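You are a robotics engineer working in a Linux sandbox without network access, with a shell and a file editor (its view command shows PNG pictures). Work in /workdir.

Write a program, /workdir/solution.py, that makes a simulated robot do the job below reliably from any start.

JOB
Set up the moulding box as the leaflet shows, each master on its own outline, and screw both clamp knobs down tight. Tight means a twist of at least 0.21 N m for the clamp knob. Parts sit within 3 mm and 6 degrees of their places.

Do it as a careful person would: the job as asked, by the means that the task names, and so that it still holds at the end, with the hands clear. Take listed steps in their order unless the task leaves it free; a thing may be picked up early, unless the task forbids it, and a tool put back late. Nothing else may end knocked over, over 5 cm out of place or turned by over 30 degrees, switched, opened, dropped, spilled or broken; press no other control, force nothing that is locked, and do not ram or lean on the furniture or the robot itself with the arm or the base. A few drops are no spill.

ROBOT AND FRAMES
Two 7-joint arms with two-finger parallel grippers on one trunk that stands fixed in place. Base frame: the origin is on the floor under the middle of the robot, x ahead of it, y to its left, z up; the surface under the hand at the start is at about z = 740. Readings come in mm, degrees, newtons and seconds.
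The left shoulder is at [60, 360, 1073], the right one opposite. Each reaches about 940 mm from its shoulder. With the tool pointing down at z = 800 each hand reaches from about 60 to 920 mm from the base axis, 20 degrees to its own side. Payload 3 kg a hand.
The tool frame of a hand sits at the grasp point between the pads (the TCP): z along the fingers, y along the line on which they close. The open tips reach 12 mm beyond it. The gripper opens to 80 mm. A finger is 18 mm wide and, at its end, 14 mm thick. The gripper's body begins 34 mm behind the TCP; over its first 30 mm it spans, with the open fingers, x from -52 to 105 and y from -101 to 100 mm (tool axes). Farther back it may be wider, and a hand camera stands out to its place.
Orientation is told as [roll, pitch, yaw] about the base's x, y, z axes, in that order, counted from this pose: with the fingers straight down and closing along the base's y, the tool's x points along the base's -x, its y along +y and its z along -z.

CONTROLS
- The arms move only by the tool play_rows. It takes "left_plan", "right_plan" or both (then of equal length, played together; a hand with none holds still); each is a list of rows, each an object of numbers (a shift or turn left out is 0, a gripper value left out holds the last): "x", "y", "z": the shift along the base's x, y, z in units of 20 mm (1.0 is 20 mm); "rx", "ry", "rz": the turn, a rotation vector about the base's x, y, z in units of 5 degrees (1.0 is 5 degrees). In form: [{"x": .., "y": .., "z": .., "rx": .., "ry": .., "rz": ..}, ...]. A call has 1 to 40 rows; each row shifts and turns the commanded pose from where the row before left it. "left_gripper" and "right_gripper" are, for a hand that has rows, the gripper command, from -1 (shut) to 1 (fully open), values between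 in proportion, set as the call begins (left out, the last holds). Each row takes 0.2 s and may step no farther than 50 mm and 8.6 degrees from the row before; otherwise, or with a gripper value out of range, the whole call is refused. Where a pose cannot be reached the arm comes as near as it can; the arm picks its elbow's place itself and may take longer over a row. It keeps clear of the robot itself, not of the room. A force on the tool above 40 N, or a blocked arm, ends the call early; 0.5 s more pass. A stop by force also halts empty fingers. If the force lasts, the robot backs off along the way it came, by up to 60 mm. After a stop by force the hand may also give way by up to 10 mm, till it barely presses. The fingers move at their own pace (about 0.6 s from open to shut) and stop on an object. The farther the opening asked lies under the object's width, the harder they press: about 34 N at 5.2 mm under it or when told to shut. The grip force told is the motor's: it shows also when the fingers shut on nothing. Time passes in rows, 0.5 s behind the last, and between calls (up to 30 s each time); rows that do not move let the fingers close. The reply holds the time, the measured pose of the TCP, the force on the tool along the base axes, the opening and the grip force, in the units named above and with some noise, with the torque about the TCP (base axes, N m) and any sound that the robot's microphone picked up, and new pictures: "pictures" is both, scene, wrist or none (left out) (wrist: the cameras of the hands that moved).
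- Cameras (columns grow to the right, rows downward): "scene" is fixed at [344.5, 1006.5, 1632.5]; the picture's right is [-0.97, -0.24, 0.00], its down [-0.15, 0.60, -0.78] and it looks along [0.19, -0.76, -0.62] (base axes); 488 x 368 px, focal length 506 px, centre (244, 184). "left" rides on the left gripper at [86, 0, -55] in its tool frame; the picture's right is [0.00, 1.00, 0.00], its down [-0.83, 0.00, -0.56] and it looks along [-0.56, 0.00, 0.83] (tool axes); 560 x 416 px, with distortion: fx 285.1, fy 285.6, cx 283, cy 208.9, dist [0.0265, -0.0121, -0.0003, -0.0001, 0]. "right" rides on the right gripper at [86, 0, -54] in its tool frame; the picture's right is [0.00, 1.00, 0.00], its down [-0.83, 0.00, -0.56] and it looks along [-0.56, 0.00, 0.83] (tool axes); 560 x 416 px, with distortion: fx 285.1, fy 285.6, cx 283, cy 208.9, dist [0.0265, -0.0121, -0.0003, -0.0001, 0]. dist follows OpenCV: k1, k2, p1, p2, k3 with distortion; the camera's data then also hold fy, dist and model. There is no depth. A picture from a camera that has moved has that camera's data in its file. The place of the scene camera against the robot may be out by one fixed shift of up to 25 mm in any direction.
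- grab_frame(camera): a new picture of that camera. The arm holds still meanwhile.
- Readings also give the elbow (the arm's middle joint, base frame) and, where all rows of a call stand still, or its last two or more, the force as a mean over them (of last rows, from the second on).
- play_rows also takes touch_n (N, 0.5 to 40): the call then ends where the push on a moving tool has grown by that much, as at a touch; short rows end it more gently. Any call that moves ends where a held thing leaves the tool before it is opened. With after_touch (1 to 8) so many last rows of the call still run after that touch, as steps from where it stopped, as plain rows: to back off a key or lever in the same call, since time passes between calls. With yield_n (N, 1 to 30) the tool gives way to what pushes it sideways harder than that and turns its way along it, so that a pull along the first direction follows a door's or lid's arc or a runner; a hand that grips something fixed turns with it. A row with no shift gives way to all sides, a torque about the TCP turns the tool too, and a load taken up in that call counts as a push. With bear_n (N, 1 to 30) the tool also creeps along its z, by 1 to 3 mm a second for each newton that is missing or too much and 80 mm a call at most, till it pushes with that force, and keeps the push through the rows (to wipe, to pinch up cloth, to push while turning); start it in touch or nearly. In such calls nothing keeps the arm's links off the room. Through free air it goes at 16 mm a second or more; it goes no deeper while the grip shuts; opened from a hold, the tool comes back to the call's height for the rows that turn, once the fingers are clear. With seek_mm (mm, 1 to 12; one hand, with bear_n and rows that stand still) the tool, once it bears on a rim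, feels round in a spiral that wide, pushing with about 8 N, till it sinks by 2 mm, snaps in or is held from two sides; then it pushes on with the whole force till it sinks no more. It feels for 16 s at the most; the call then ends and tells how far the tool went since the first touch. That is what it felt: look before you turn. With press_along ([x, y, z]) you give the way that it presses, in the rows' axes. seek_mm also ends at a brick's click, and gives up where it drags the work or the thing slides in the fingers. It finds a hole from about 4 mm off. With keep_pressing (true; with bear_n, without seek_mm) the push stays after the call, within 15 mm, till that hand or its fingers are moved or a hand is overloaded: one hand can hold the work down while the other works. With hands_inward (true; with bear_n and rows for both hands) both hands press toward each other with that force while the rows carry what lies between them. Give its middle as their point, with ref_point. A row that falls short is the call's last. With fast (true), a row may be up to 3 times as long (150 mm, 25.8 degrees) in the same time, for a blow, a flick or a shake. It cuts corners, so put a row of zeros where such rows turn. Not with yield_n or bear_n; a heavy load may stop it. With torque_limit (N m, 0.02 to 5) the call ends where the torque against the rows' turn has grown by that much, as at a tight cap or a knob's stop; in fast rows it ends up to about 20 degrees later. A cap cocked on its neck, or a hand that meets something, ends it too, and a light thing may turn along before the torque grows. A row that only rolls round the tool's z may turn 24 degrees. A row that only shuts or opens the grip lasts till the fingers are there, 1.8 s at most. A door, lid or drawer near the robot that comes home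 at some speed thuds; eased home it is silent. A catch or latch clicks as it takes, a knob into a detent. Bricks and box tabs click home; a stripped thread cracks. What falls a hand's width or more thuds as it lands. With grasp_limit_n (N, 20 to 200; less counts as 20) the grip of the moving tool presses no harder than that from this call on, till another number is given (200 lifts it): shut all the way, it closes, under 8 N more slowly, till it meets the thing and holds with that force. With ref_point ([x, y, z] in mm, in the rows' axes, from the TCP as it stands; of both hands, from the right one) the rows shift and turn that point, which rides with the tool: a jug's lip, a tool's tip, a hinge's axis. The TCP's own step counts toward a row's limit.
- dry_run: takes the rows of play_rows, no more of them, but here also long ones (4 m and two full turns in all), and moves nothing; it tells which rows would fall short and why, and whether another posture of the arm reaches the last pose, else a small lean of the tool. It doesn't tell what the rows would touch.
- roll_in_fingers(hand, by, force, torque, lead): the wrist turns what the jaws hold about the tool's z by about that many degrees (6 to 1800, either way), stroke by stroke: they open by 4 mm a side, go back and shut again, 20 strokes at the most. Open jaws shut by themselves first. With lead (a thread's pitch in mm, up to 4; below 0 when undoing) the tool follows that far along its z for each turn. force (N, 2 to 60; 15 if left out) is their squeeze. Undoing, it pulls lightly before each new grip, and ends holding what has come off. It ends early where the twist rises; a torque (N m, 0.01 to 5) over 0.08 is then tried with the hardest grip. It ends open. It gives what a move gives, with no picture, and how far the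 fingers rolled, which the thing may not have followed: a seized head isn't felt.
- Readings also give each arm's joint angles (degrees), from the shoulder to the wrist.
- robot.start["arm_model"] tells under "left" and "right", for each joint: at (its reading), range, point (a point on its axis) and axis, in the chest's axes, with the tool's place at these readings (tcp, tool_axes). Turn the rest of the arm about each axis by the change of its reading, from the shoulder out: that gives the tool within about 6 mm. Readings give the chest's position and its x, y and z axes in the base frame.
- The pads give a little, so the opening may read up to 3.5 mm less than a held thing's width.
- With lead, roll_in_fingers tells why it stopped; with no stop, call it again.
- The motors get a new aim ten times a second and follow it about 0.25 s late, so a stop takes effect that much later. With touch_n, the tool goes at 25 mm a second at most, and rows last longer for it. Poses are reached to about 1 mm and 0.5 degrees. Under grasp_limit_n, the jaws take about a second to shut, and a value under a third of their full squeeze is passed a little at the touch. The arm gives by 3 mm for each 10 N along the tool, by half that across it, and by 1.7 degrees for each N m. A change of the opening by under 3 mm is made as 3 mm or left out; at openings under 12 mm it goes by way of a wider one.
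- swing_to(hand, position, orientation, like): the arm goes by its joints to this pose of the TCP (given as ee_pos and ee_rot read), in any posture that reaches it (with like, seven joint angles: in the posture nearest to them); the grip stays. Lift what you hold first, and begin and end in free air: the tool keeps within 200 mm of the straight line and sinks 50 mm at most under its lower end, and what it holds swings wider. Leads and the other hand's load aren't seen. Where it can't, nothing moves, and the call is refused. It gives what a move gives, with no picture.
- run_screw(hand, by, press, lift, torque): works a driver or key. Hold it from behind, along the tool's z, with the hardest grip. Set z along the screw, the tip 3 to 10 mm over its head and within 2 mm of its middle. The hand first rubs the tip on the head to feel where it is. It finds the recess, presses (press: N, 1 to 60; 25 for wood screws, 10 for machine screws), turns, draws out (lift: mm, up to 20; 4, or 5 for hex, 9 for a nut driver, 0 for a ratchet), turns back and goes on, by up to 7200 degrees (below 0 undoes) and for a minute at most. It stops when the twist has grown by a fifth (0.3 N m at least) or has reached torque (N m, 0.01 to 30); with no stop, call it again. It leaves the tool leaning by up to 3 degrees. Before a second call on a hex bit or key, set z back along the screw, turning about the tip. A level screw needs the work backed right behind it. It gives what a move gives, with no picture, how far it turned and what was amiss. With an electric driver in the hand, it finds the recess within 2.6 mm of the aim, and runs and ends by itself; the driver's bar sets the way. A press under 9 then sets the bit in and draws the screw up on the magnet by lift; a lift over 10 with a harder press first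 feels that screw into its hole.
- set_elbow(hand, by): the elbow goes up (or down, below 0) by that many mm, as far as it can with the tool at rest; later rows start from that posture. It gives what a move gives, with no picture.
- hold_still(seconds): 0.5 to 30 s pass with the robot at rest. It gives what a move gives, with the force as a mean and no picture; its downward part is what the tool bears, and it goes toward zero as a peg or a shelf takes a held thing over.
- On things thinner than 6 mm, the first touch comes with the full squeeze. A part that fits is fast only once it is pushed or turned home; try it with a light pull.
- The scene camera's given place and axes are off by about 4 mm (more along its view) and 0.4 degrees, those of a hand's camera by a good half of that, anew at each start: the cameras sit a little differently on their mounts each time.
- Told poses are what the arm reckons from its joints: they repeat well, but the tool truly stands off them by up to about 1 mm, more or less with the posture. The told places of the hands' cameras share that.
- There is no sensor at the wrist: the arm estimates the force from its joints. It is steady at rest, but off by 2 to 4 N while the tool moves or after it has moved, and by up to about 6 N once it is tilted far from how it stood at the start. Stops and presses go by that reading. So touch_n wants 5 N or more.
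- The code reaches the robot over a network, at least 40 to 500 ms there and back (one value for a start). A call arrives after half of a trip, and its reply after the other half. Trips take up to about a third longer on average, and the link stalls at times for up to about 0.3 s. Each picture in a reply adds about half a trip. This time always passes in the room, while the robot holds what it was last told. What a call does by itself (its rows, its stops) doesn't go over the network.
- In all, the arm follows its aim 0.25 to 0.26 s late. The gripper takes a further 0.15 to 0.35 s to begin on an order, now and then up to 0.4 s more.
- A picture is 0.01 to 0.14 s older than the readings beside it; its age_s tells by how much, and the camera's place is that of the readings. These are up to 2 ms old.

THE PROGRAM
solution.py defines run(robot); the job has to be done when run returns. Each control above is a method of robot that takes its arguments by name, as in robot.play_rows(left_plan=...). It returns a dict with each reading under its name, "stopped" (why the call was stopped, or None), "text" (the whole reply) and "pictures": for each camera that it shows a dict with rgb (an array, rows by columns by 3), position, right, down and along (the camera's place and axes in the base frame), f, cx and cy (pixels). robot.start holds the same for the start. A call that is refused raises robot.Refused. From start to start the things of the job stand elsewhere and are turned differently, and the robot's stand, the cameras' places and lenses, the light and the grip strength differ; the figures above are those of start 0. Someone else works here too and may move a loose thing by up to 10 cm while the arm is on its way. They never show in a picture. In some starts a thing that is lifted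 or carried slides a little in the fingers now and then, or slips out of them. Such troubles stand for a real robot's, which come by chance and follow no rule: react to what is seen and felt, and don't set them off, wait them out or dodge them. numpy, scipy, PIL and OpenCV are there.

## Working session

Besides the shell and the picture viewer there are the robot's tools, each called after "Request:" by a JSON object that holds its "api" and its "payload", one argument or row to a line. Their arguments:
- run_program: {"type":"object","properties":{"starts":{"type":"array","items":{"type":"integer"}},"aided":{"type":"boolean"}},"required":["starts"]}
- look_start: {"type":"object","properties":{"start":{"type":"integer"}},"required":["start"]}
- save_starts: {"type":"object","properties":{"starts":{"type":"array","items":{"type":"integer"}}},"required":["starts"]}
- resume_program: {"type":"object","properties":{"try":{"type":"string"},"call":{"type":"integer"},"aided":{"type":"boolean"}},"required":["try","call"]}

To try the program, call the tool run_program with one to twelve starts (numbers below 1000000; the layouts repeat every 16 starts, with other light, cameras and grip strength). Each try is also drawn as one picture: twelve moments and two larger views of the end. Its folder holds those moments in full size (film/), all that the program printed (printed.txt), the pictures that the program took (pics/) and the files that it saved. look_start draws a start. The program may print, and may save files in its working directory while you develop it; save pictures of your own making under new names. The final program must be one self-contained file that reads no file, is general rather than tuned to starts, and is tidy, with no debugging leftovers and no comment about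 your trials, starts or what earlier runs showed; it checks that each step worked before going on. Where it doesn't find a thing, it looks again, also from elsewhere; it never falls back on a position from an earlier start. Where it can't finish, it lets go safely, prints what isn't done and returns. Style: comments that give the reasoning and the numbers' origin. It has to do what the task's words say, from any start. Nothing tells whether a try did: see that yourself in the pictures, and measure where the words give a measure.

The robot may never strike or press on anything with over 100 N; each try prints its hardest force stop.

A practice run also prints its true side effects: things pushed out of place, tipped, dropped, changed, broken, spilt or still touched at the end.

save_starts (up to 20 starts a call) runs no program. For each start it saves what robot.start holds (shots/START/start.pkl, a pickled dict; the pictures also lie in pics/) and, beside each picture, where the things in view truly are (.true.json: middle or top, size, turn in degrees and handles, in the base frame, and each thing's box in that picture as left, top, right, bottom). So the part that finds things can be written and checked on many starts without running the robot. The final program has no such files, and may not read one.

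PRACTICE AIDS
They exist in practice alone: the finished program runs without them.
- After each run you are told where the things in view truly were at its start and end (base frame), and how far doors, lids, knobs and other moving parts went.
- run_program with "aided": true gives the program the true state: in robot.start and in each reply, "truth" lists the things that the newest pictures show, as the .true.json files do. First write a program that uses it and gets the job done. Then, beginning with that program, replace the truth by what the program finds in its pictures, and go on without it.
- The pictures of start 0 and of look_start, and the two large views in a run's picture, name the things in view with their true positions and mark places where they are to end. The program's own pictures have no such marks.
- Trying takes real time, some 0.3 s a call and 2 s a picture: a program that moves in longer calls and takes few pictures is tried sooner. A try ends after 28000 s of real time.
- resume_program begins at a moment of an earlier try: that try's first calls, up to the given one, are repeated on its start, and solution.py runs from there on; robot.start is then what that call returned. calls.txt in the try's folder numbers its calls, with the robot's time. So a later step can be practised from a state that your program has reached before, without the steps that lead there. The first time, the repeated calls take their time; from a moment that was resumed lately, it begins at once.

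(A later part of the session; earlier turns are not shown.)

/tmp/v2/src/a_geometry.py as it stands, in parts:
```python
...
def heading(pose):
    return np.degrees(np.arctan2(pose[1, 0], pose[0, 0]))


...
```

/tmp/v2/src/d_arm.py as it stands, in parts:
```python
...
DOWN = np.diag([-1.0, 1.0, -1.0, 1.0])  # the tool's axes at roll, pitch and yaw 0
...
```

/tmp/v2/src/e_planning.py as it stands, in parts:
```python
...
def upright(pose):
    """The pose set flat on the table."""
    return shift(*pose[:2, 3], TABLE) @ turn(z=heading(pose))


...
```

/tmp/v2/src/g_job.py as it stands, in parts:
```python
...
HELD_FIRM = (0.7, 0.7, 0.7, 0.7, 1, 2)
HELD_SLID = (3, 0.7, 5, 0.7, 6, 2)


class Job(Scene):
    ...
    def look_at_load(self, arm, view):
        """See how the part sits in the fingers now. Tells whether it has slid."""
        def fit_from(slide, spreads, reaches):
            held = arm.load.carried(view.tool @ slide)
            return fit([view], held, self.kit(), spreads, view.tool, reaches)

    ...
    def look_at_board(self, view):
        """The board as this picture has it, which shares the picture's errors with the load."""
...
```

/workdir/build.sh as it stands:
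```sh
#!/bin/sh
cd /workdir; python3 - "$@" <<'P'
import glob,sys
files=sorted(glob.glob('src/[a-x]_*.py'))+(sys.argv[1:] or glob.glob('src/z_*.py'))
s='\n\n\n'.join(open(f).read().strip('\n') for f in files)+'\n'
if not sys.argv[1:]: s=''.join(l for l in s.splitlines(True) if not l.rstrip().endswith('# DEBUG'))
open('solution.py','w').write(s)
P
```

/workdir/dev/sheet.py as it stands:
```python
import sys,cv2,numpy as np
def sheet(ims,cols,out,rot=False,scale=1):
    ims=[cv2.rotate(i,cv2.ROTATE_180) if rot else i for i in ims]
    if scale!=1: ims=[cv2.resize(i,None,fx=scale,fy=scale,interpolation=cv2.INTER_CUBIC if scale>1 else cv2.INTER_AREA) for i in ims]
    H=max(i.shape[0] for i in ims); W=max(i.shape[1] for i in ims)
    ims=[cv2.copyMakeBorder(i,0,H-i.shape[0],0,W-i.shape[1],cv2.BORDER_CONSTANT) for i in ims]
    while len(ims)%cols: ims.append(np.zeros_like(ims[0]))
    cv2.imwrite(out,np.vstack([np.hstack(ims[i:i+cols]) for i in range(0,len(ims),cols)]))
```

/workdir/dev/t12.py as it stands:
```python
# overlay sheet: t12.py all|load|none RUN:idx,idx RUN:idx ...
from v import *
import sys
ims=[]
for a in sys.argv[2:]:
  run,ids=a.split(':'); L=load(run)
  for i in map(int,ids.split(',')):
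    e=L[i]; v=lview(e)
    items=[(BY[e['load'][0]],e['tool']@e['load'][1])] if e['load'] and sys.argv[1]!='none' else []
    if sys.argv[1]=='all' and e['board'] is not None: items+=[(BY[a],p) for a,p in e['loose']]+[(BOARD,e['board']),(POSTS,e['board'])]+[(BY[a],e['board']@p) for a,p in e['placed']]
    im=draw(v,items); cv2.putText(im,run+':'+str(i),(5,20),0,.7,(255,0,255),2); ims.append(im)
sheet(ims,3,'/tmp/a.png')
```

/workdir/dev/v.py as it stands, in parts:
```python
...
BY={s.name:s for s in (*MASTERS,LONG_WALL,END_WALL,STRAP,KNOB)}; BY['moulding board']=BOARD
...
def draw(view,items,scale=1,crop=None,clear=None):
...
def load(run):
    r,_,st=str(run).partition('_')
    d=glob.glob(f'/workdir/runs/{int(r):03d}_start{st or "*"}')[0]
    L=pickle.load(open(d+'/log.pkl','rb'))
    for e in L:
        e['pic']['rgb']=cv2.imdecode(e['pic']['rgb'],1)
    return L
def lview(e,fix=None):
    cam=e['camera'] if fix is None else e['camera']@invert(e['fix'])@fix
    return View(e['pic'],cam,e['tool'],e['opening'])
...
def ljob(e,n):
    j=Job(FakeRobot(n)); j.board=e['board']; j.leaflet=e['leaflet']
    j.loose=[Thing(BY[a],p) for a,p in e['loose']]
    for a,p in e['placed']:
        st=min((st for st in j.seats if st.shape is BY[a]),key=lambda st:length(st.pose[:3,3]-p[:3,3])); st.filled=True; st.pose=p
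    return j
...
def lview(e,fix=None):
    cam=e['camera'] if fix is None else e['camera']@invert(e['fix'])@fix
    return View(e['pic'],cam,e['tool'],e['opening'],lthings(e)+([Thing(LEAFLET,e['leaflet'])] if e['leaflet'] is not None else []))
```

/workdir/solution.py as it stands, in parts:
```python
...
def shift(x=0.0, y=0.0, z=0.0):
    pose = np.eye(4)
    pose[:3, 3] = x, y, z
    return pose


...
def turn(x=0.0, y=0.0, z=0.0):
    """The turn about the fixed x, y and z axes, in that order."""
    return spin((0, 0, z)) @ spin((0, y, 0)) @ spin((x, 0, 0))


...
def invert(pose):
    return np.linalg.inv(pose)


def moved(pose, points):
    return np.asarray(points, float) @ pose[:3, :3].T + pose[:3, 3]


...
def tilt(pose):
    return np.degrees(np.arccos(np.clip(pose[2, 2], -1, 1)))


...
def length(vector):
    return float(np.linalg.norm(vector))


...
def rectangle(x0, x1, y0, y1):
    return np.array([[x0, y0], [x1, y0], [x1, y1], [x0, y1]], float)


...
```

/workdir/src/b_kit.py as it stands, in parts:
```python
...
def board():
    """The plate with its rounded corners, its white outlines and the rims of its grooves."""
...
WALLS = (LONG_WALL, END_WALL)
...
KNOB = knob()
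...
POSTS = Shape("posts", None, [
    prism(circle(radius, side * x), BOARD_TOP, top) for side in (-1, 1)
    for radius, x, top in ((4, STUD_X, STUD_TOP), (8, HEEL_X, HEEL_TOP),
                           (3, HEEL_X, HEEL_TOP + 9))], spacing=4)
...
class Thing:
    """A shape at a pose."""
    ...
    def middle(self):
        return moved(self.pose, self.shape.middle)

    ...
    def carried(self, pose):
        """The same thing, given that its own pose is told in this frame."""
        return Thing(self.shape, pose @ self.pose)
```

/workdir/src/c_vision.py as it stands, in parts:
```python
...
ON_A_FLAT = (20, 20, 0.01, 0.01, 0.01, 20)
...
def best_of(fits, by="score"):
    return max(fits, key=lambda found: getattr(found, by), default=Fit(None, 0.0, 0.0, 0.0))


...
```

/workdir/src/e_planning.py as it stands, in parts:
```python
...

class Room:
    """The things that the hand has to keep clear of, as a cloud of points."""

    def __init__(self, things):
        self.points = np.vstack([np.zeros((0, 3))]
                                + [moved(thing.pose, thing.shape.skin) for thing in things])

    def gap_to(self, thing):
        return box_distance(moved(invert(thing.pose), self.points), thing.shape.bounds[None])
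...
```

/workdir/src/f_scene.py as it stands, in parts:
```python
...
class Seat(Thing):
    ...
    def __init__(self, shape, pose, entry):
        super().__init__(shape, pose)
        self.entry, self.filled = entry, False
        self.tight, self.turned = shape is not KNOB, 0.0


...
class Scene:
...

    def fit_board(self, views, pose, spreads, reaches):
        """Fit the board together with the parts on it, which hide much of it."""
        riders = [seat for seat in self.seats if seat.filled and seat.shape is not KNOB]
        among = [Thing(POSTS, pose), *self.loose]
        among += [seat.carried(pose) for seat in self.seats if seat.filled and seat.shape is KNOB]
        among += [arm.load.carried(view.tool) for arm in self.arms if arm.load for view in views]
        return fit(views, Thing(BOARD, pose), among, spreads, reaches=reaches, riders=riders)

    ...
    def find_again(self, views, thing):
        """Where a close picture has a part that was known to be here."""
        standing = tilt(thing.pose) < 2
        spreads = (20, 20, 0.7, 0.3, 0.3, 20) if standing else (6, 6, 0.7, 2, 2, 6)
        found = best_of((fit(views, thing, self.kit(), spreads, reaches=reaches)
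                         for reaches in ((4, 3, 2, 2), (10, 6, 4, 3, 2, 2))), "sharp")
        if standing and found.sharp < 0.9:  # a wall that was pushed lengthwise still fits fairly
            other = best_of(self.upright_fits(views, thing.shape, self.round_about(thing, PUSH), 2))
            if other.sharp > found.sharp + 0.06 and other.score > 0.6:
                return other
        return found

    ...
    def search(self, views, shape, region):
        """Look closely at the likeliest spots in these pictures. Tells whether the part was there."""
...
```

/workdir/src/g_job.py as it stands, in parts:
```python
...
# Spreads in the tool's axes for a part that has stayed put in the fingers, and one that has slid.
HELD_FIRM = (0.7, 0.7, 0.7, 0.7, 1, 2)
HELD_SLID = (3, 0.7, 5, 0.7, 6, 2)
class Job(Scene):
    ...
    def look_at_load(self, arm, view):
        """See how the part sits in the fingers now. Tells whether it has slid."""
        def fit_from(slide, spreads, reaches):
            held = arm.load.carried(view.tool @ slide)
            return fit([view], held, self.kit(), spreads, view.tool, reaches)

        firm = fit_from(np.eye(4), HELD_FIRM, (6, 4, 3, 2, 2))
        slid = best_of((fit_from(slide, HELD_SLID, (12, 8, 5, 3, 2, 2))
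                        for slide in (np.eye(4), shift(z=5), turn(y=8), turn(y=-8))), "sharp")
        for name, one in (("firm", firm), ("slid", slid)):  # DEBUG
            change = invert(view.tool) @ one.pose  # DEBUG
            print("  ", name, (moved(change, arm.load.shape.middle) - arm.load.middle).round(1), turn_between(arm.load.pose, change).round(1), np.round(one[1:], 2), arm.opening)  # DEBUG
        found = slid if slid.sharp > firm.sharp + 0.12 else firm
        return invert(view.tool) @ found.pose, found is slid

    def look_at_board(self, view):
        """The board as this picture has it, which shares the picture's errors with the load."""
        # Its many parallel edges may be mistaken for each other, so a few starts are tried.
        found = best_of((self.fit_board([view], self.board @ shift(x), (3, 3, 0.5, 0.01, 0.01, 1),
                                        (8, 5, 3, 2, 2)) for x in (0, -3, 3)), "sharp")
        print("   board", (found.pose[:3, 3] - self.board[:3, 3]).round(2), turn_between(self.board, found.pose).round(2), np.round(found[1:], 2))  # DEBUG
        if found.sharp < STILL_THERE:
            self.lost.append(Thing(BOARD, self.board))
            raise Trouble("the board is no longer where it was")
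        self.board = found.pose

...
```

```bash
cd /workdir && python3 - <<'E'
def sub(f,a,b,n=1):
    s=open(f).read(); assert s.count(a)>=1,(f,a); assert n!=1 or s.count(a)==1,(f,a,s.count(a)); open(f,'w').write(s.replace(a,b))
V='src/c_vision.py'; K='src/b_kit.py'; S='src/f_scene.py'; J='src/g_job.py'; P='src/e_planning.py'; A='src/d_arm.py'
sub(S,'''    def fit_board(self, views, pose, spreads, reaches):
        """Fit the board together with the parts on it, which hide much of it."""
        riders = [seat for seat in self.seats if seat.filled and seat.shape is not KNOB]
        among = [Thing(POSTS, pose), *self.loose]
        among += [seat.carried(pose) for seat in self.seats if seat.filled and seat.shape is KNOB]
''','''    def fit_board(self, views, pose, spreads, reaches):
        """Fit the board together with the parts seen to be on it, which hide much of it."""
        filled = [seat for seat in self.seats if seat.filled]
        riders = [seat for seat in filled if seat.checked and seat.shape is not KNOB]
        among = [Thing(POSTS, pose), *self.loose]
        among += [seat.carried(pose) for seat in filled if seat not in riders]
''')
sub(S,"self.entry, self.filled = entry, False","self.entry, self.filled, self.checked = entry, False, False")
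sub(S,'''        standing = tilt(thing.pose) < 2
        spreads = (20, 20, 0.7, 0.3, 0.3, 20) if standing else (6, 6, 0.7, 2, 2, 6)
''','''        standing = stands(thing)
        spreads = ON_A_FLAT if standing else (6, 6, 0.5, 1, 1, 6)
''')
sub(P,'''class Room:''','''def stands(thing):
    """Whether a part is upright on the table, which tells its height exactly."""
    return np.allclose(thing.pose, upright(thing.pose), atol=0.05)


class Room:''')
sub(J,"HELD_FIRM = (0.7, 0.7, 0.7, 0.7, 1, 2)","HELD_FIRM = (1.5, 1, 0.05, 0.5, 0.7, 2)")
sub(J,"firm = fit_from(np.eye(4), HELD_FIRM, (6, 4, 3, 2, 2))",'''firm = best_of((fit_from(shift(x), HELD_FIRM, (8, 5, 3, 2, 2)) for x in (0, -1.5, 1.5)), "sharp")''')
sub(J,"(3, 3, 0.5, 0.01, 0.01, 1),","(3, 3, 0.01, 0.01, 0.01, 1),")
E
./build.sh dev/tail.py; cd dev; cat > t36.py <<'E'
# replay take + both looks on logs; compare the aim with where the tool ended when the part was in
from v import *
import re,io,contextlib
import solution
np.set_printoptions(suppress=True,precision=1,linewidth=200)
res={}
for run in sys.argv[1:]:
    L=load(run); n=int(run.split('_')[1]); d=glob.glob('/workdir/runs/%03d_start%d'%(int(run.split('_')[0]),n))[0]
    txt=open(d+'/replies.txt').read().split('\n#'); calls=[]
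    for c in txt:
        m=re.search(r'(\w+)_ee_pos: (\[.*?\]) \| \w+_ee_rot: (\[.*?\])',c)
        calls.append((c.split('\n')[0], m and shift(*eval(m[2]))@turn(*eval(m[3]))@DOWN))
    num={int(m[1]):int(m[2]) for m in re.finditer(r'\[pic (\d+) #(\d+)',open(d+'/printed.txt').read())}
    for i in range(len(L)-3):
        if [e['by'] for e in L[i:i+4]]!=['take','lower_into','lower_into','put_in']: continue
        e=L[i]; j=ljob(e,n%16); j.table=rectangle(350,1014,-470,716); shape=BY[L[i+1]['load'][0]]; arm=j.arms[e['hand']=='right']
        G=[c[1] for c in calls[num[i]:num[i+1]] if "gripper': -1.0" in c[0]][0]
        seg=[c for c in calls[num[i+2]:num[i+3]] if ('touch_n' in c[0] or 'seek' in c[0])]; F=seg[-1][1]
        th=min((t for t in j.loose if t.shape is shape),key=lambda t:length(t.middle-G[:3,3])); j.loose.remove(th)
        th.pose=upright(th.pose); j.board=upright(j.board)
        for s in j.seats: s.checked=True
        old={(a,p.tobytes()) for a,p in e['placed']}; place=[p for a,p in L[i+3]['placed'] if a==shape.name and not any(np.allclose(p[:2,3],q[:2,3]) for b,q in e['placed'] if b==a)][0]
        out=io.StringIO()
        with contextlib.redirect_stdout(out):
            f=j.find_again([lview(e)],th); held=invert(G)@f.pose
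            held=shift(y=(L[i+1]['load'][1]-held)[1,3])@held; arm.load=Thing(shape,held); sl=''
            try:
              for k in (1,2):
                v=lview(L[i+k]); h,slid=j.look_at_load(arm,v); j.look_at_board(v); sl+='S'*slid
            except Trouble: print('trouble'); continue
        err=F[:3,:3].T@((j.board@place@shape.middle.tolist().__add__([1]))[:3]-moved(F@h,shape.middle))
        res.setdefault(shape.name if shape in WALLS else shape.name.split()[1],[]).append((n,err,len(seg)>1,sl))
for k,v in res.items():
    E=np.array([a[1] for a in v]); print(k,'median',np.median(E,0),'rms',np.sqrt((E**2).mean(0)))
    print('    ',' '.join('%d%s%s%s'%(n,'*'*sk,sl,e[:2]) for n,e,sk,sl in v if sk or sl or length(e[:2])>1.3))
E
R="13_96 13_97 13_98 13_99 13_100 13_101 13_103 13_104 13_109 13_111"; time python3 t36.py $R
```

```text
master median [ 0.8 -0.1 -0. ] rms [1.1 0.7 0.6]
     96SS[-0.6 -0.3] 97*[0.6 1.9] 98SS[-1.6  0.3] 98SS[ 0.3 -0.1] 99[ 1.4 -0.6] 101S[1.9 1.1] 101[ 0.8 -1.1] 103*S[ 1.3 -0.8] 103[2.5 0.6] 109[ 1.3 -0.3] 109*[ 2.4 -1.6] 109SS[0.8 0.2]
long wall median [0.1 0.1 0.2] rms [0.5 0.4 1.1]
     
end wall median [-0.5 -0.1  0.2] rms [1.1 0.6 1.6]
     96*[-1.9 -1.1] 97*[-2.3 -0.2] 99*[-2.6  0.9] 104*[ 0.3 -1.6] 109*[-1.5  0.2]
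strap median [ 0.4 -0.1 -0. ] rms [0.9 0.7 0.5]
     98S[-0.9  0.1] 98*[0.7 2.5] 103[1.9 0.4] 109[ 1.4 -0.4] 109[ 2. -0.]
knob median [ 0.8 -0.3  7.3] rms [1.1 1.  7.3]
     96*[-1.1 -1.4] 97*[0.4 1.1] 97*[ 1.3 -0.9] 98*[-1.1 -2.4] 99*[0.2 1. ] 103*[ 2.1 -1.3] 109*[ 2.1 -0.7]
real	3m5.944s
user	3m5.628s
sys	0m0.416s
```

```bash
cd /workdir/dev && cat > t37.py <<'E'
# cache of the second looks with their truth, then errors of load and board in tool axes
from v import *
import re,io,contextlib,os
import solution
np.set_printoptions(suppress=True,precision=1,linewidth=200)
def cases():
  if os.path.exists('/tmp/cases.pkl'): return pickle.load(open('/tmp/cases.pkl','rb'))
  C=[]
  for run in "13_96 13_97 13_98 13_99 13_100 13_101 13_103 13_104 13_109 13_111".split():
    L=load(run); n=int(run.split('_')[1]); d=glob.glob('/workdir/runs/%03d_start%d'%(int(run.split('_')[0]),n))[0]
    txt=open(d+'/replies.txt').read().split('\n#'); calls=[]
    for c in txt:
        m=re.search(r'(\w+)_ee_pos: (\[.*?\]) \| \w+_ee_rot: (\[.*?\])',c)
        calls.append((c.split('\n')[0], m and shift(*eval(m[2]))@turn(*eval(m[3]))@DOWN))
    num={int(m[1]):int(m[2]) for m in re.finditer(r'\[pic (\d+) #(\d+)',open(d+'/printed.txt').read())}
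    for i in range(len(L)-3):
        if [e['by'] for e in L[i:i+4]]!=['take','lower_into','lower_into','put_in']: continue
        if n==100 and i>26: continue
        G=[c[1] for c in calls[num[i]:num[i+1]] if "gripper': -1.0" in c[0]][0]
        C.append((n,i,L[i:i+4],G))
  pickle.dump(C,open('/tmp/cases.pkl','wb')); return C
def tr(e,name,near):
    t=min((t for t in e['truth'] if t['name']==name),key=lambda t:length(np.array(t['centre'])-near)); return np.array(t['centre'])
def one(case):
    n,i,E,G=case; e=E[0]; j=ljob(e,n%16); j.table=rectangle(350,1014,-470,716); shape=BY[E[1]['load'][0]]; arm=j.arms[e['hand']=='right']
    th=min((t for t in j.loose if t.shape is shape),key=lambda t:length(t.middle-G[:3,3])); j.loose.remove(th)
    th.pose=upright(th.pose); j.board=upright(j.board)
    for s in j.seats: s.checked=True
    with contextlib.redirect_stdout(io.StringIO()):
        f=j.find_again([lview(e)],th); held=invert(G)@f.pose
        held=shift(y=(E[1]['load'][1]-held)[1,3])@held; arm.load=Thing(shape,held)
        v=lview(E[2]); h,slid=j.look_at_load(arm,v); j.look_at_board(v)
    R=v.tool[:3,:3].T; m=moved(v.tool@h,shape.middle)
    e0=G[:3,:3].T@(moved(f.pose,shape.middle)-tr(e,shape.name,th.middle))
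    el=R@(m-tr(E[2],shape.name,m)); eb=R@(j.board[:3,3]-tr(E[2],'moulding board',j.board[:3,3]))
    return (shape.name if shape in WALLS else shape.name.split()[1]),n,np.r_[e0[:2],el[:2],eb[:2],(el-eb)[:2]],slid
if __name__=='__main__':
    from multiprocessing import Pool
    res={}
    for k,n,e,s in Pool(2).map(one,[c for c in cases() if not sys.argv[1:] or any(a in c[2][1]['load'][0] for a in sys.argv[1:])]): res.setdefault(k,[]).append((n,e,s))
    print('take, load, board, load-board')
    for k,v in res.items():
        E=np.array([a[1] for a in v]); print('%-10s'%k,len(v),'mean',E.mean(0),'std',E.std(0),'slid',sum(a[2] for a in v))
        print('      ',' '.join('%d%s%s'%(n,'S'*s,e[6:]) for n,e,s in v if length(e[6:])>1.6))
E
OMP_NUM_THREADS=1 time python3 t37.py
```

```text
bash: time: command not found
```

```bash
cd /workdir/dev && export OMP_NUM_THREADS=1 OPENBLAS_NUM_THREADS=1; time python3 t37.py
```

```text
multiprocessing.pool.RemoteTraceback: 
"""
Traceback (most recent call last):
  File "/workdir/dev/t37.py", line 32, in one
    v=lview(E[2]); h,slid=j.look_at_load(arm,v); j.look_at_board(v)
                                                 ~~~~~~~~~~~~~~~^^^
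  File "/workdir/solution.py", line 1703, in look_at_board
    raise Trouble("the board is no longer where it was")
solution.Trouble: the board is no longer where it was
"""

The above exception was the direct cause of the following exception:

Traceback (most recent call last):
  File "/workdir/dev/t37.py", line 40, in <module>
    for k,n,e,s in Pool(2).map(one,[c for c in cases() if not sys.argv[1:] or any(a in c[2][1]['load'][0] for a in sys.argv[1:])]): res.setdefault(k,[]).append((n,e,s))
                   ~~~~~~~~~~~^^^^^^^^^^^^^^^^^^^^^^^^^^^^^^^^^^^^^^^^^^^^^^^^^^^^^^^^^^^^^^^^^^^^^^^^^^^^^^^^^^^^^^^^^^^^^^^^^^^^
solution.Trouble: the board is no longer where it was

real	0m51.883s
user	1m27.598s
sys	0m1.747s
```

```bash
cd /workdir && python3 - <<'E'
s=open('src/g_job.py').read()
s=s.replace("(3, 3, 0.01, 0.01, 0.01, 1),","BOARD_NUDGED,").replace("HELD_SLID = (3, 0.7, 5, 0.7, 6, 2)\n","HELD_SLID = (3, 0.7, 5, 0.7, 6, 2)\nBOARD_NUDGED = (3, 3, 0.5, 0.01, 0.01, 1)\n")
open('src/g_job.py','w').write(s)
s=open('dev/t37.py').read()
s=s.replace("def one(case):","solution.STILL_THERE=0.2\nexec(os.environ.get('SET',''),solution.__dict__)\ndef one(case):")
open('dev/t37.py','w').write(s)
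E
./build.sh dev/tail.py; cd dev; export OMP_NUM_THREADS=1 OPENBLAS_NUM_THREADS=1
for SET in "BOARD_NUDGED=(3,3,.01,.01,.01,1)" "pass" "HELD_FIRM=(1.5,1,.7,.5,.7,2)" "HELD_FIRM=(1.5,1,.7,.5,.7,2);ON_A_FLAT=(20,20,.7,.01,.01,20)" "HELD_FIRM=(1.5,1,.7,.5,.7,2);ON_A_FLAT=(20,20,.7,.01,.01,20);BOARD_NUDGED=(3,3,1,.4,.4,1)"; do echo "== $SET"; SET="$SET" python3 t37.py | grep -v '^   '; done
```

```text
== BOARD_NUDGED=(3,3,.01,.01,.01,1)
take, load, board, load-board
master     30 mean [-0.3 -0.1 -0.9 -0.  -0.4  0.  -0.5 -0.1] std [0.9 0.8 0.9 0.7 6.6 0.8 6.7 0.7] slid 5
long wall  18 mean [-0.3  0.2 -0.7  0.  -0.5  0.4 -0.2 -0.3] std [0.8 0.5 1.  0.6 0.8 0.6 0.8 0.7] slid 0
end wall   16 mean [-0.4  0.1 -0.3 -0.2 -1.6 -0.1  1.3 -0.1] std [0.6 0.5 0.4 0.6 2.5 0.8 2.4 0.8] slid 0
strap      16 mean [-0.3 -0.3 -0.7 -0.2 -0.4 -0.1 -0.3 -0.1] std [0.8 0.8 0.8 0.8 4.8 0.8 5.1 0.5] slid 1
knob       15 mean [-0.5 -0.2 -1.4  0.2 -0.3 -0.2 -1.1  0.3] std [0.7 0.8 0.7 0.8 1.2 1.  1.  0.5] slid 0
== pass
take, load, board, load-board
master     30 mean [-0.3 -0.1 -0.9 -0.  -0.3  0.1 -0.6 -0.1] std [0.9 0.8 0.9 0.7 6.7 0.7 6.8 0.6] slid 5
long wall  18 mean [-0.3  0.2 -0.7  0.  -0.4  0.2 -0.2 -0.1] std [0.8 0.5 1.  0.6 0.9 0.7 0.9 0.6] slid 0
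end wall   16 mean [-0.4  0.1 -0.3 -0.2 -1.3 -0.1  1.  -0. ] std [0.6 0.5 0.4 0.6 2.4 0.6 2.3 0.7] slid 0
strap      16 mean [-0.3 -0.3 -0.7 -0.2 -0.2 -0.1 -0.5 -0.1] std [0.8 0.8 0.8 0.8 4.9 0.8 5.2 0.6] slid 1
knob       15 mean [-0.5 -0.2 -1.4  0.2 -0.2 -0.2 -1.2  0.3] std [0.7 0.8 0.7 0.8 1.3 1.  1.2 0.5] slid 0
== HELD_FIRM=(1.5,1,.7,.5,.7,2)
take, load, board, load-board
master     30 mean [-0.3 -0.1 -0.6 -0.1 -0.3  0.1 -0.3 -0.1] std [0.9 0.8 0.7 0.7 6.7 0.7 6.6 0.6] slid 0
long wall  18 mean [-0.3  0.2 -0.5  0.  -0.4  0.2 -0.  -0.1] std [0.8 0.5 0.8 0.6 0.9 0.7 0.7 0.6] slid 0
end wall   16 mean [-0.4  0.1 -0.2 -0.2 -1.3 -0.1  1.1 -0. ] std [0.6 0.5 0.4 0.6 2.4 0.6 2.3 0.7] slid 0
strap      16 mean [-0.3 -0.3 -0.5 -0.2 -0.2 -0.1 -0.3 -0.1] std [0.8 0.8 0.8 0.8 4.9 0.8 5.2 0.5] slid 0
knob       15 mean [-0.5 -0.2 -1.4  0.2 -0.2 -0.2 -1.2  0.4] std [0.7 0.8 0.7 0.8 1.3 1.  1.3 0.5] slid 0
== HELD_FIRM=(1.5,1,.7,.5,.7,2);ON_A_FLAT=(20,20,.7,.01,.01,20)
take, load, board, load-board
master     30 mean [-0.1 -0.1 -0.5 -0.1 -0.3  0.1 -0.2 -0.1] std [0.8 0.8 0.7 0.8 6.7 0.7 6.6 0.6] slid 0
long wall  18 mean [-0.3  0.2 -0.5  0.  -0.4  0.2 -0.  -0.1] std [0.8 0.5 0.8 0.6 0.9 0.7 0.7 0.6] slid 0
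end wall   16 mean [-0.8  0.1 -0.2 -0.2 -1.3 -0.1  1.1 -0. ] std [1.  0.5 0.4 0.6 2.4 0.6 2.3 0.6] slid 0
strap      16 mean [-0.5 -0.3 -0.5 -0.2 -0.2 -0.1 -0.3 -0.1] std [0.7 0.8 0.8 0.8 4.9 0.8 5.1 0.5] slid 0
knob       15 mean [-0.2 -0.2 -1.2  0.2 -0.2 -0.2 -0.9  0.4] std [0.7 0.8 0.7 0.8 1.3 1.  1.4 0.5] slid 0
== HELD_FIRM=(1.5,1,.7,.5,.7,2);ON_A_FLAT=(20,20,.7,.01,.01,20);BOARD_NUDGED=(3,3,1,.4,.4,1)
take, load, board, load-board
master     30 mean [-0.1 -0.1 -0.5 -0.1 -0.3  0.1 -0.2 -0.2] std [0.8 0.8 0.7 0.8 6.7 0.8 6.6 0.6] slid 0
long wall  18 mean [-0.3  0.2 -0.5  0.  -0.4  0.2 -0.1 -0.2] std [0.8 0.5 0.8 0.6 0.9 0.7 0.7 0.6] slid 0
end wall   16 mean [-0.8  0.1 -0.2 -0.2 -1.3 -0.1  1.  -0. ] std [1.  0.5 0.4 0.6 2.4 0.6 2.4 0.7] slid 0
strap      16 mean [-0.5 -0.3 -0.5 -0.2 -0.2 -0.1 -0.3 -0.2] std [0.7 0.8 0.8 0.8 5.  0.8 5.2 0.5] slid 0
knob       15 mean [-0.2 -0.2 -1.2  0.2 -0.1 -0.1 -1.1  0.3] std [0.7 0.8 0.7 0.8 1.3 1.  1.4 0.6] slid 0
```

```bash
cd /workdir/dev; export OMP_NUM_THREADS=1 OPENBLAS_NUM_THREADS=1; sed -i "s/'%d%s%s'%(n,'S'\*s,e\[6:\])/'%d%s%s'%(n,'S'*s,e[2:6])/" t37.py; SET="HELD_FIRM=(1.5,1,.7,.5,.7,2)" python3 t37.py
```

```text
take, load, board, load-board
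master     30 mean [-0.3 -0.1 -0.6 -0.1 -0.3  0.1 -0.3 -0.1] std [0.9 0.8 0.7 0.7 6.7 0.7 6.6 0.6] slid 0
       96[-0.9 -0.3  1.5  0.3] 96[  1.   -1.4 -13.3   0.2] 97[-1.1 -0.   0.6 -0. ] 98[-0.6 -0.3 -6.9 -0.9] 99[-1.3  0.9  6.1  0.1] 100[-0.8 -1.2 -6.4 -0.9] 100[-0.1 -1.1  7.8 -0.5] 101[-1.6 -0.4  0.5 -0.2] 101[ 0.3  0.3 15.7 -0.3] 109[-1.6  0.2  0.2  0.6] 109[ 0.2 -1.2 -6.4 -1.4] 109[ -0.9   1.  -21.4   1. ] 111[ 0.9  0.2 14.6  0.7] 111[-1.   0.2  0.5  1.3]
long wall  18 mean [-0.3  0.2 -0.5  0.  -0.4  0.2 -0.  -0.1] std [0.8 0.5 0.8 0.6 0.9 0.7 0.7 0.6] slid 0
       
end wall   16 mean [-0.4  0.1 -0.2 -0.2 -1.3 -0.1  1.1 -0. ] std [0.6 0.5 0.4 0.6 2.4 0.6 2.3 0.7] slid 0
       98[ 0.3  0.4 -7.1 -0.3] 109[-1.1 -0.5 -7.9 -0.3]
strap      16 mean [-0.3 -0.3 -0.5 -0.2 -0.2 -0.1 -0.3 -0.1] std [0.8 0.8 0.8 0.8 4.9 0.8 5.2 0.5] slid 0
       96[ 0.9 -0.6 -0.9 -1. ] 97[-0.7  0.7 -2.3  0.8] 97[-1.6  0.4 -9.6  0.8] 99[ 0.4 -0.  -6.1  0.2] 103[-0.4 -0.7  1.3  0. ] 103[-1.8 -0.2  6.3 -1.4] 111[-1.6 -0.2 14.2  0.9]
knob       15 mean [-0.5 -0.2 -1.4  0.2 -0.2 -0.2 -1.2  0.4] std [0.7 0.8 0.7 0.8 1.3 1.  1.3 0.5] slid 0
       96[-1.9 -0.5  1.1 -1.4] 104[-1.3  1.1  2.2 -0.3] 111[-2.1  0.7  0.6  0.6] 111[-1.2  1.7  1.5  1.5]
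```

```bash
cd /workdir/dev; export OMP_NUM_THREADS=1 OPENBLAS_NUM_THREADS=1; python3 - <<'E'
s=open('t37.py').read()
s=s.replace("R=v.tool[:3,:3].T;","R=turn(z=heading(v.tool))[:3,:3].T*[[1],[-1],[-1]];").replace("e0=G[:3,:3].T@","e0=(turn(z=heading(G))[:3,:3].T*[[1],[-1],[-1]])@")
open('t37.py','w').write(s)
E
for SET in "BOARD_NUDGED=(3,3,.01,.01,.01,1);HELD_FIRM=(1.5,1,.7,.5,.7,2)" "HELD_FIRM=(1.5,1,.7,.5,.7,2)" "HELD_FIRM=(1.5,1,.7,.5,.7,2);ON_A_FLAT=(20,20,.7,.01,.01,20);BOARD_NUDGED=(3,3,1,.4,.4,1)"; do echo "== $SET"; SET="$SET" python3 t37.py | grep -v '^   '; done
```

```text
== BOARD_NUDGED=(3,3,.01,.01,.01,1);HELD_FIRM=(1.5,1,.7,.5,.7,2)
take, load, board, load-board
master     30 mean [-0.3 -0.1 -0.6 -0.1 -0.2  0.  -0.5 -0.1] std [0.9 0.8 0.7 0.7 0.7 0.8 0.5 0.6] slid 0
long wall  18 mean [-0.3  0.2 -0.5  0.  -0.5  0.4 -0.  -0.4] std [0.8 0.5 0.8 0.6 0.7 0.6 0.5 0.7] slid 0
end wall   16 mean [-0.4  0.1 -0.2 -0.2 -0.8 -0.3  0.6  0.2] std [0.6 0.5 0.4 0.6 0.7 0.7 0.7 0.7] slid 0
strap      16 mean [-0.3 -0.3 -0.5 -0.2 -0.7 -0.1  0.2 -0.1] std [0.8 0.8 0.8 0.8 1.  0.8 0.9 0.5] slid 0
knob       15 mean [-0.5 -0.2 -1.4  0.2 -0.5 -0.1 -0.9  0.3] std [0.7 0.8 0.7 0.8 0.8 1.  0.7 0.5] slid 0
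== HELD_FIRM=(1.5,1,.7,.5,.7,2)
take, load, board, load-board
master     30 mean [-0.3 -0.1 -0.6 -0.1 -0.1  0.1 -0.5 -0.1] std [0.9 0.8 0.7 0.7 0.9 0.7 0.6 0.5] slid 0
long wall  18 mean [-0.3  0.2 -0.5  0.  -0.4  0.2 -0.1 -0.1] std [0.8 0.5 0.8 0.6 0.7 0.7 0.6 0.6] slid 0
end wall   16 mean [-0.4  0.1 -0.2 -0.2 -0.5 -0.4  0.3  0.2] std [0.6 0.5 0.4 0.6 0.5 0.6 0.5 0.6] slid 0
strap      16 mean [-0.3 -0.3 -0.5 -0.2 -0.5 -0.2 -0.  -0. ] std [0.8 0.8 0.8 0.8 1.  0.8 1.  0.5] slid 0
knob       15 mean [-0.5 -0.2 -1.4  0.2 -0.5 -0.1 -1.   0.3] std [0.7 0.8 0.7 0.8 0.8 0.9 0.8 0.5] slid 0
== HELD_FIRM=(1.5,1,.7,.5,.7,2);ON_A_FLAT=(20,20,.7,.01,.01,20);BOARD_NUDGED=(3,3,1,.4,.4,1)
take, load, board, load-board
master     30 mean [-0.1 -0.1 -0.5 -0.1 -0.1  0.1 -0.5 -0.2] std [0.8 0.8 0.7 0.8 0.9 0.7 0.7 0.5] slid 0
long wall  18 mean [-0.3  0.2 -0.5  0.  -0.4  0.2 -0.1 -0.2] std [0.8 0.5 0.7 0.6 0.7 0.6 0.5 0.6] slid 0
end wall   16 mean [-0.8  0.1 -0.3 -0.2 -0.5 -0.4  0.3  0.2] std [1.  0.5 0.4 0.6 0.5 0.7 0.5 0.6] slid 0
strap      16 mean [-0.4 -0.3 -0.5 -0.2 -0.4 -0.1 -0.1 -0.1] std [0.7 0.8 0.8 0.8 1.  0.8 1.  0.5] slid 0
knob       15 mean [-0.2 -0.2 -1.2  0.2 -0.3 -0.1 -0.9  0.2] std [0.7 0.8 0.7 0.8 0.8 1.  0.7 0.6] slid 0
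```

```bash
cd /workdir && python3 - <<'E'
def sub(f,a,b,n=1):
    s=open(f).read(); assert s.count(a)>=1,(f,a); assert n!=1 or s.count(a)==1,(f,a,s.count(a)); open(f,'w').write(s.replace(a,b))
J='src/g_job.py'
sub(J,"HELD_FIRM = (1.5, 1, 0.05, 0.5, 0.7, 2)","HELD_FIRM = (1.5, 1, 0.7, 0.5, 0.7, 2)")
sub(J,"self.fit_board([view], self.board @ shift(x), BOARD_NUDGED,","self.fit_board([view], upright(self.board) @ shift(x), BOARD_NUDGED,")
E
./build.sh dev/tail.py; cd dev; export OMP_NUM_THREADS=1 OPENBLAS_NUM_THREADS=1
k() { echo "== $1 $2"; SET="KNOB.__init__('clamp knob','black',[loft(circle(15,lobes=1,corners=48),$1),prism(circle(9),0,5)],60,underside=KNOB.underside)" python3 t37.py knob | grep -v -e '^   ' -e take; }
k "(5,0),(16,0),(17,1)"; k "(5,1),(6,0),(16,0),(17,1)"; k "(5,1),(6,0),(17,0),(18,1)";  k "(6,1),(7,0),(17,0),(18,1)"; k "(5,1.5),(6.5,0),(15.5,0),(17,1.5)"; python3 t12.py load 13_96:$(python3 -c "
from t37 import *
print(','.join(str(c[1]+2) for c in cases() if c[0]==96 and 'knob' in c[2][1]['load'][0]))") ; python3 - <<'E'
from t37 import *
ims=[]
for c in cases():
    if 'knob' in c[2][1]['load'][0] and c[0] in (96,104,111):
        e=c[2][2]; v=lview(e); P=e['tool']@e['load'][1]
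        ims.append(draw(v,[(KNOB,P)],4,(moved(P,KNOB.middle),58)))
sheet(ims[:3],3,'/tmp/a.png')
E
```

```text
== (5,0),(16,0),(17,1) 
knob       15 mean [-0.5 -0.2 -1.4  0.2 -0.5 -0.1 -1.   0.3] std [0.7 0.8 0.7 0.8 0.8 0.9 0.8 0.5] slid 0
== (5,1),(6,0),(16,0),(17,1) 
knob       15 mean [-0.2 -0.2  0.2  0.2 -0.5 -0.1  0.7  0.3] std [0.8 0.8 0.6 0.8 0.8 0.9 0.7 0.5] slid 0
== (5,1),(6,0),(17,0),(18,1) 
knob       15 mean [ 0.3 -0.2 -1.   0.2 -0.5 -0.1 -0.5  0.3] std [0.7 0.8 0.8 0.8 0.8 0.9 0.8 0.5] slid 0
== (6,1),(7,0),(17,0),(18,1) 
knob       15 mean [ 0.6 -0.2  0.5  0.2 -0.5 -0.1  0.9  0.3] std [0.7 0.8 0.6 0.8 0.8 0.9 0.7 0.5] slid 0
== (5,1.5),(6.5,0),(15.5,0),(17,1.5) 
knob       15 mean [-0.2 -0.2  1.4  0.1 -0.5 -0.1  1.9  0.3] std [1.  0.8 0.6 0.8 0.8 0.9 0.7 0.5] slid 0
```

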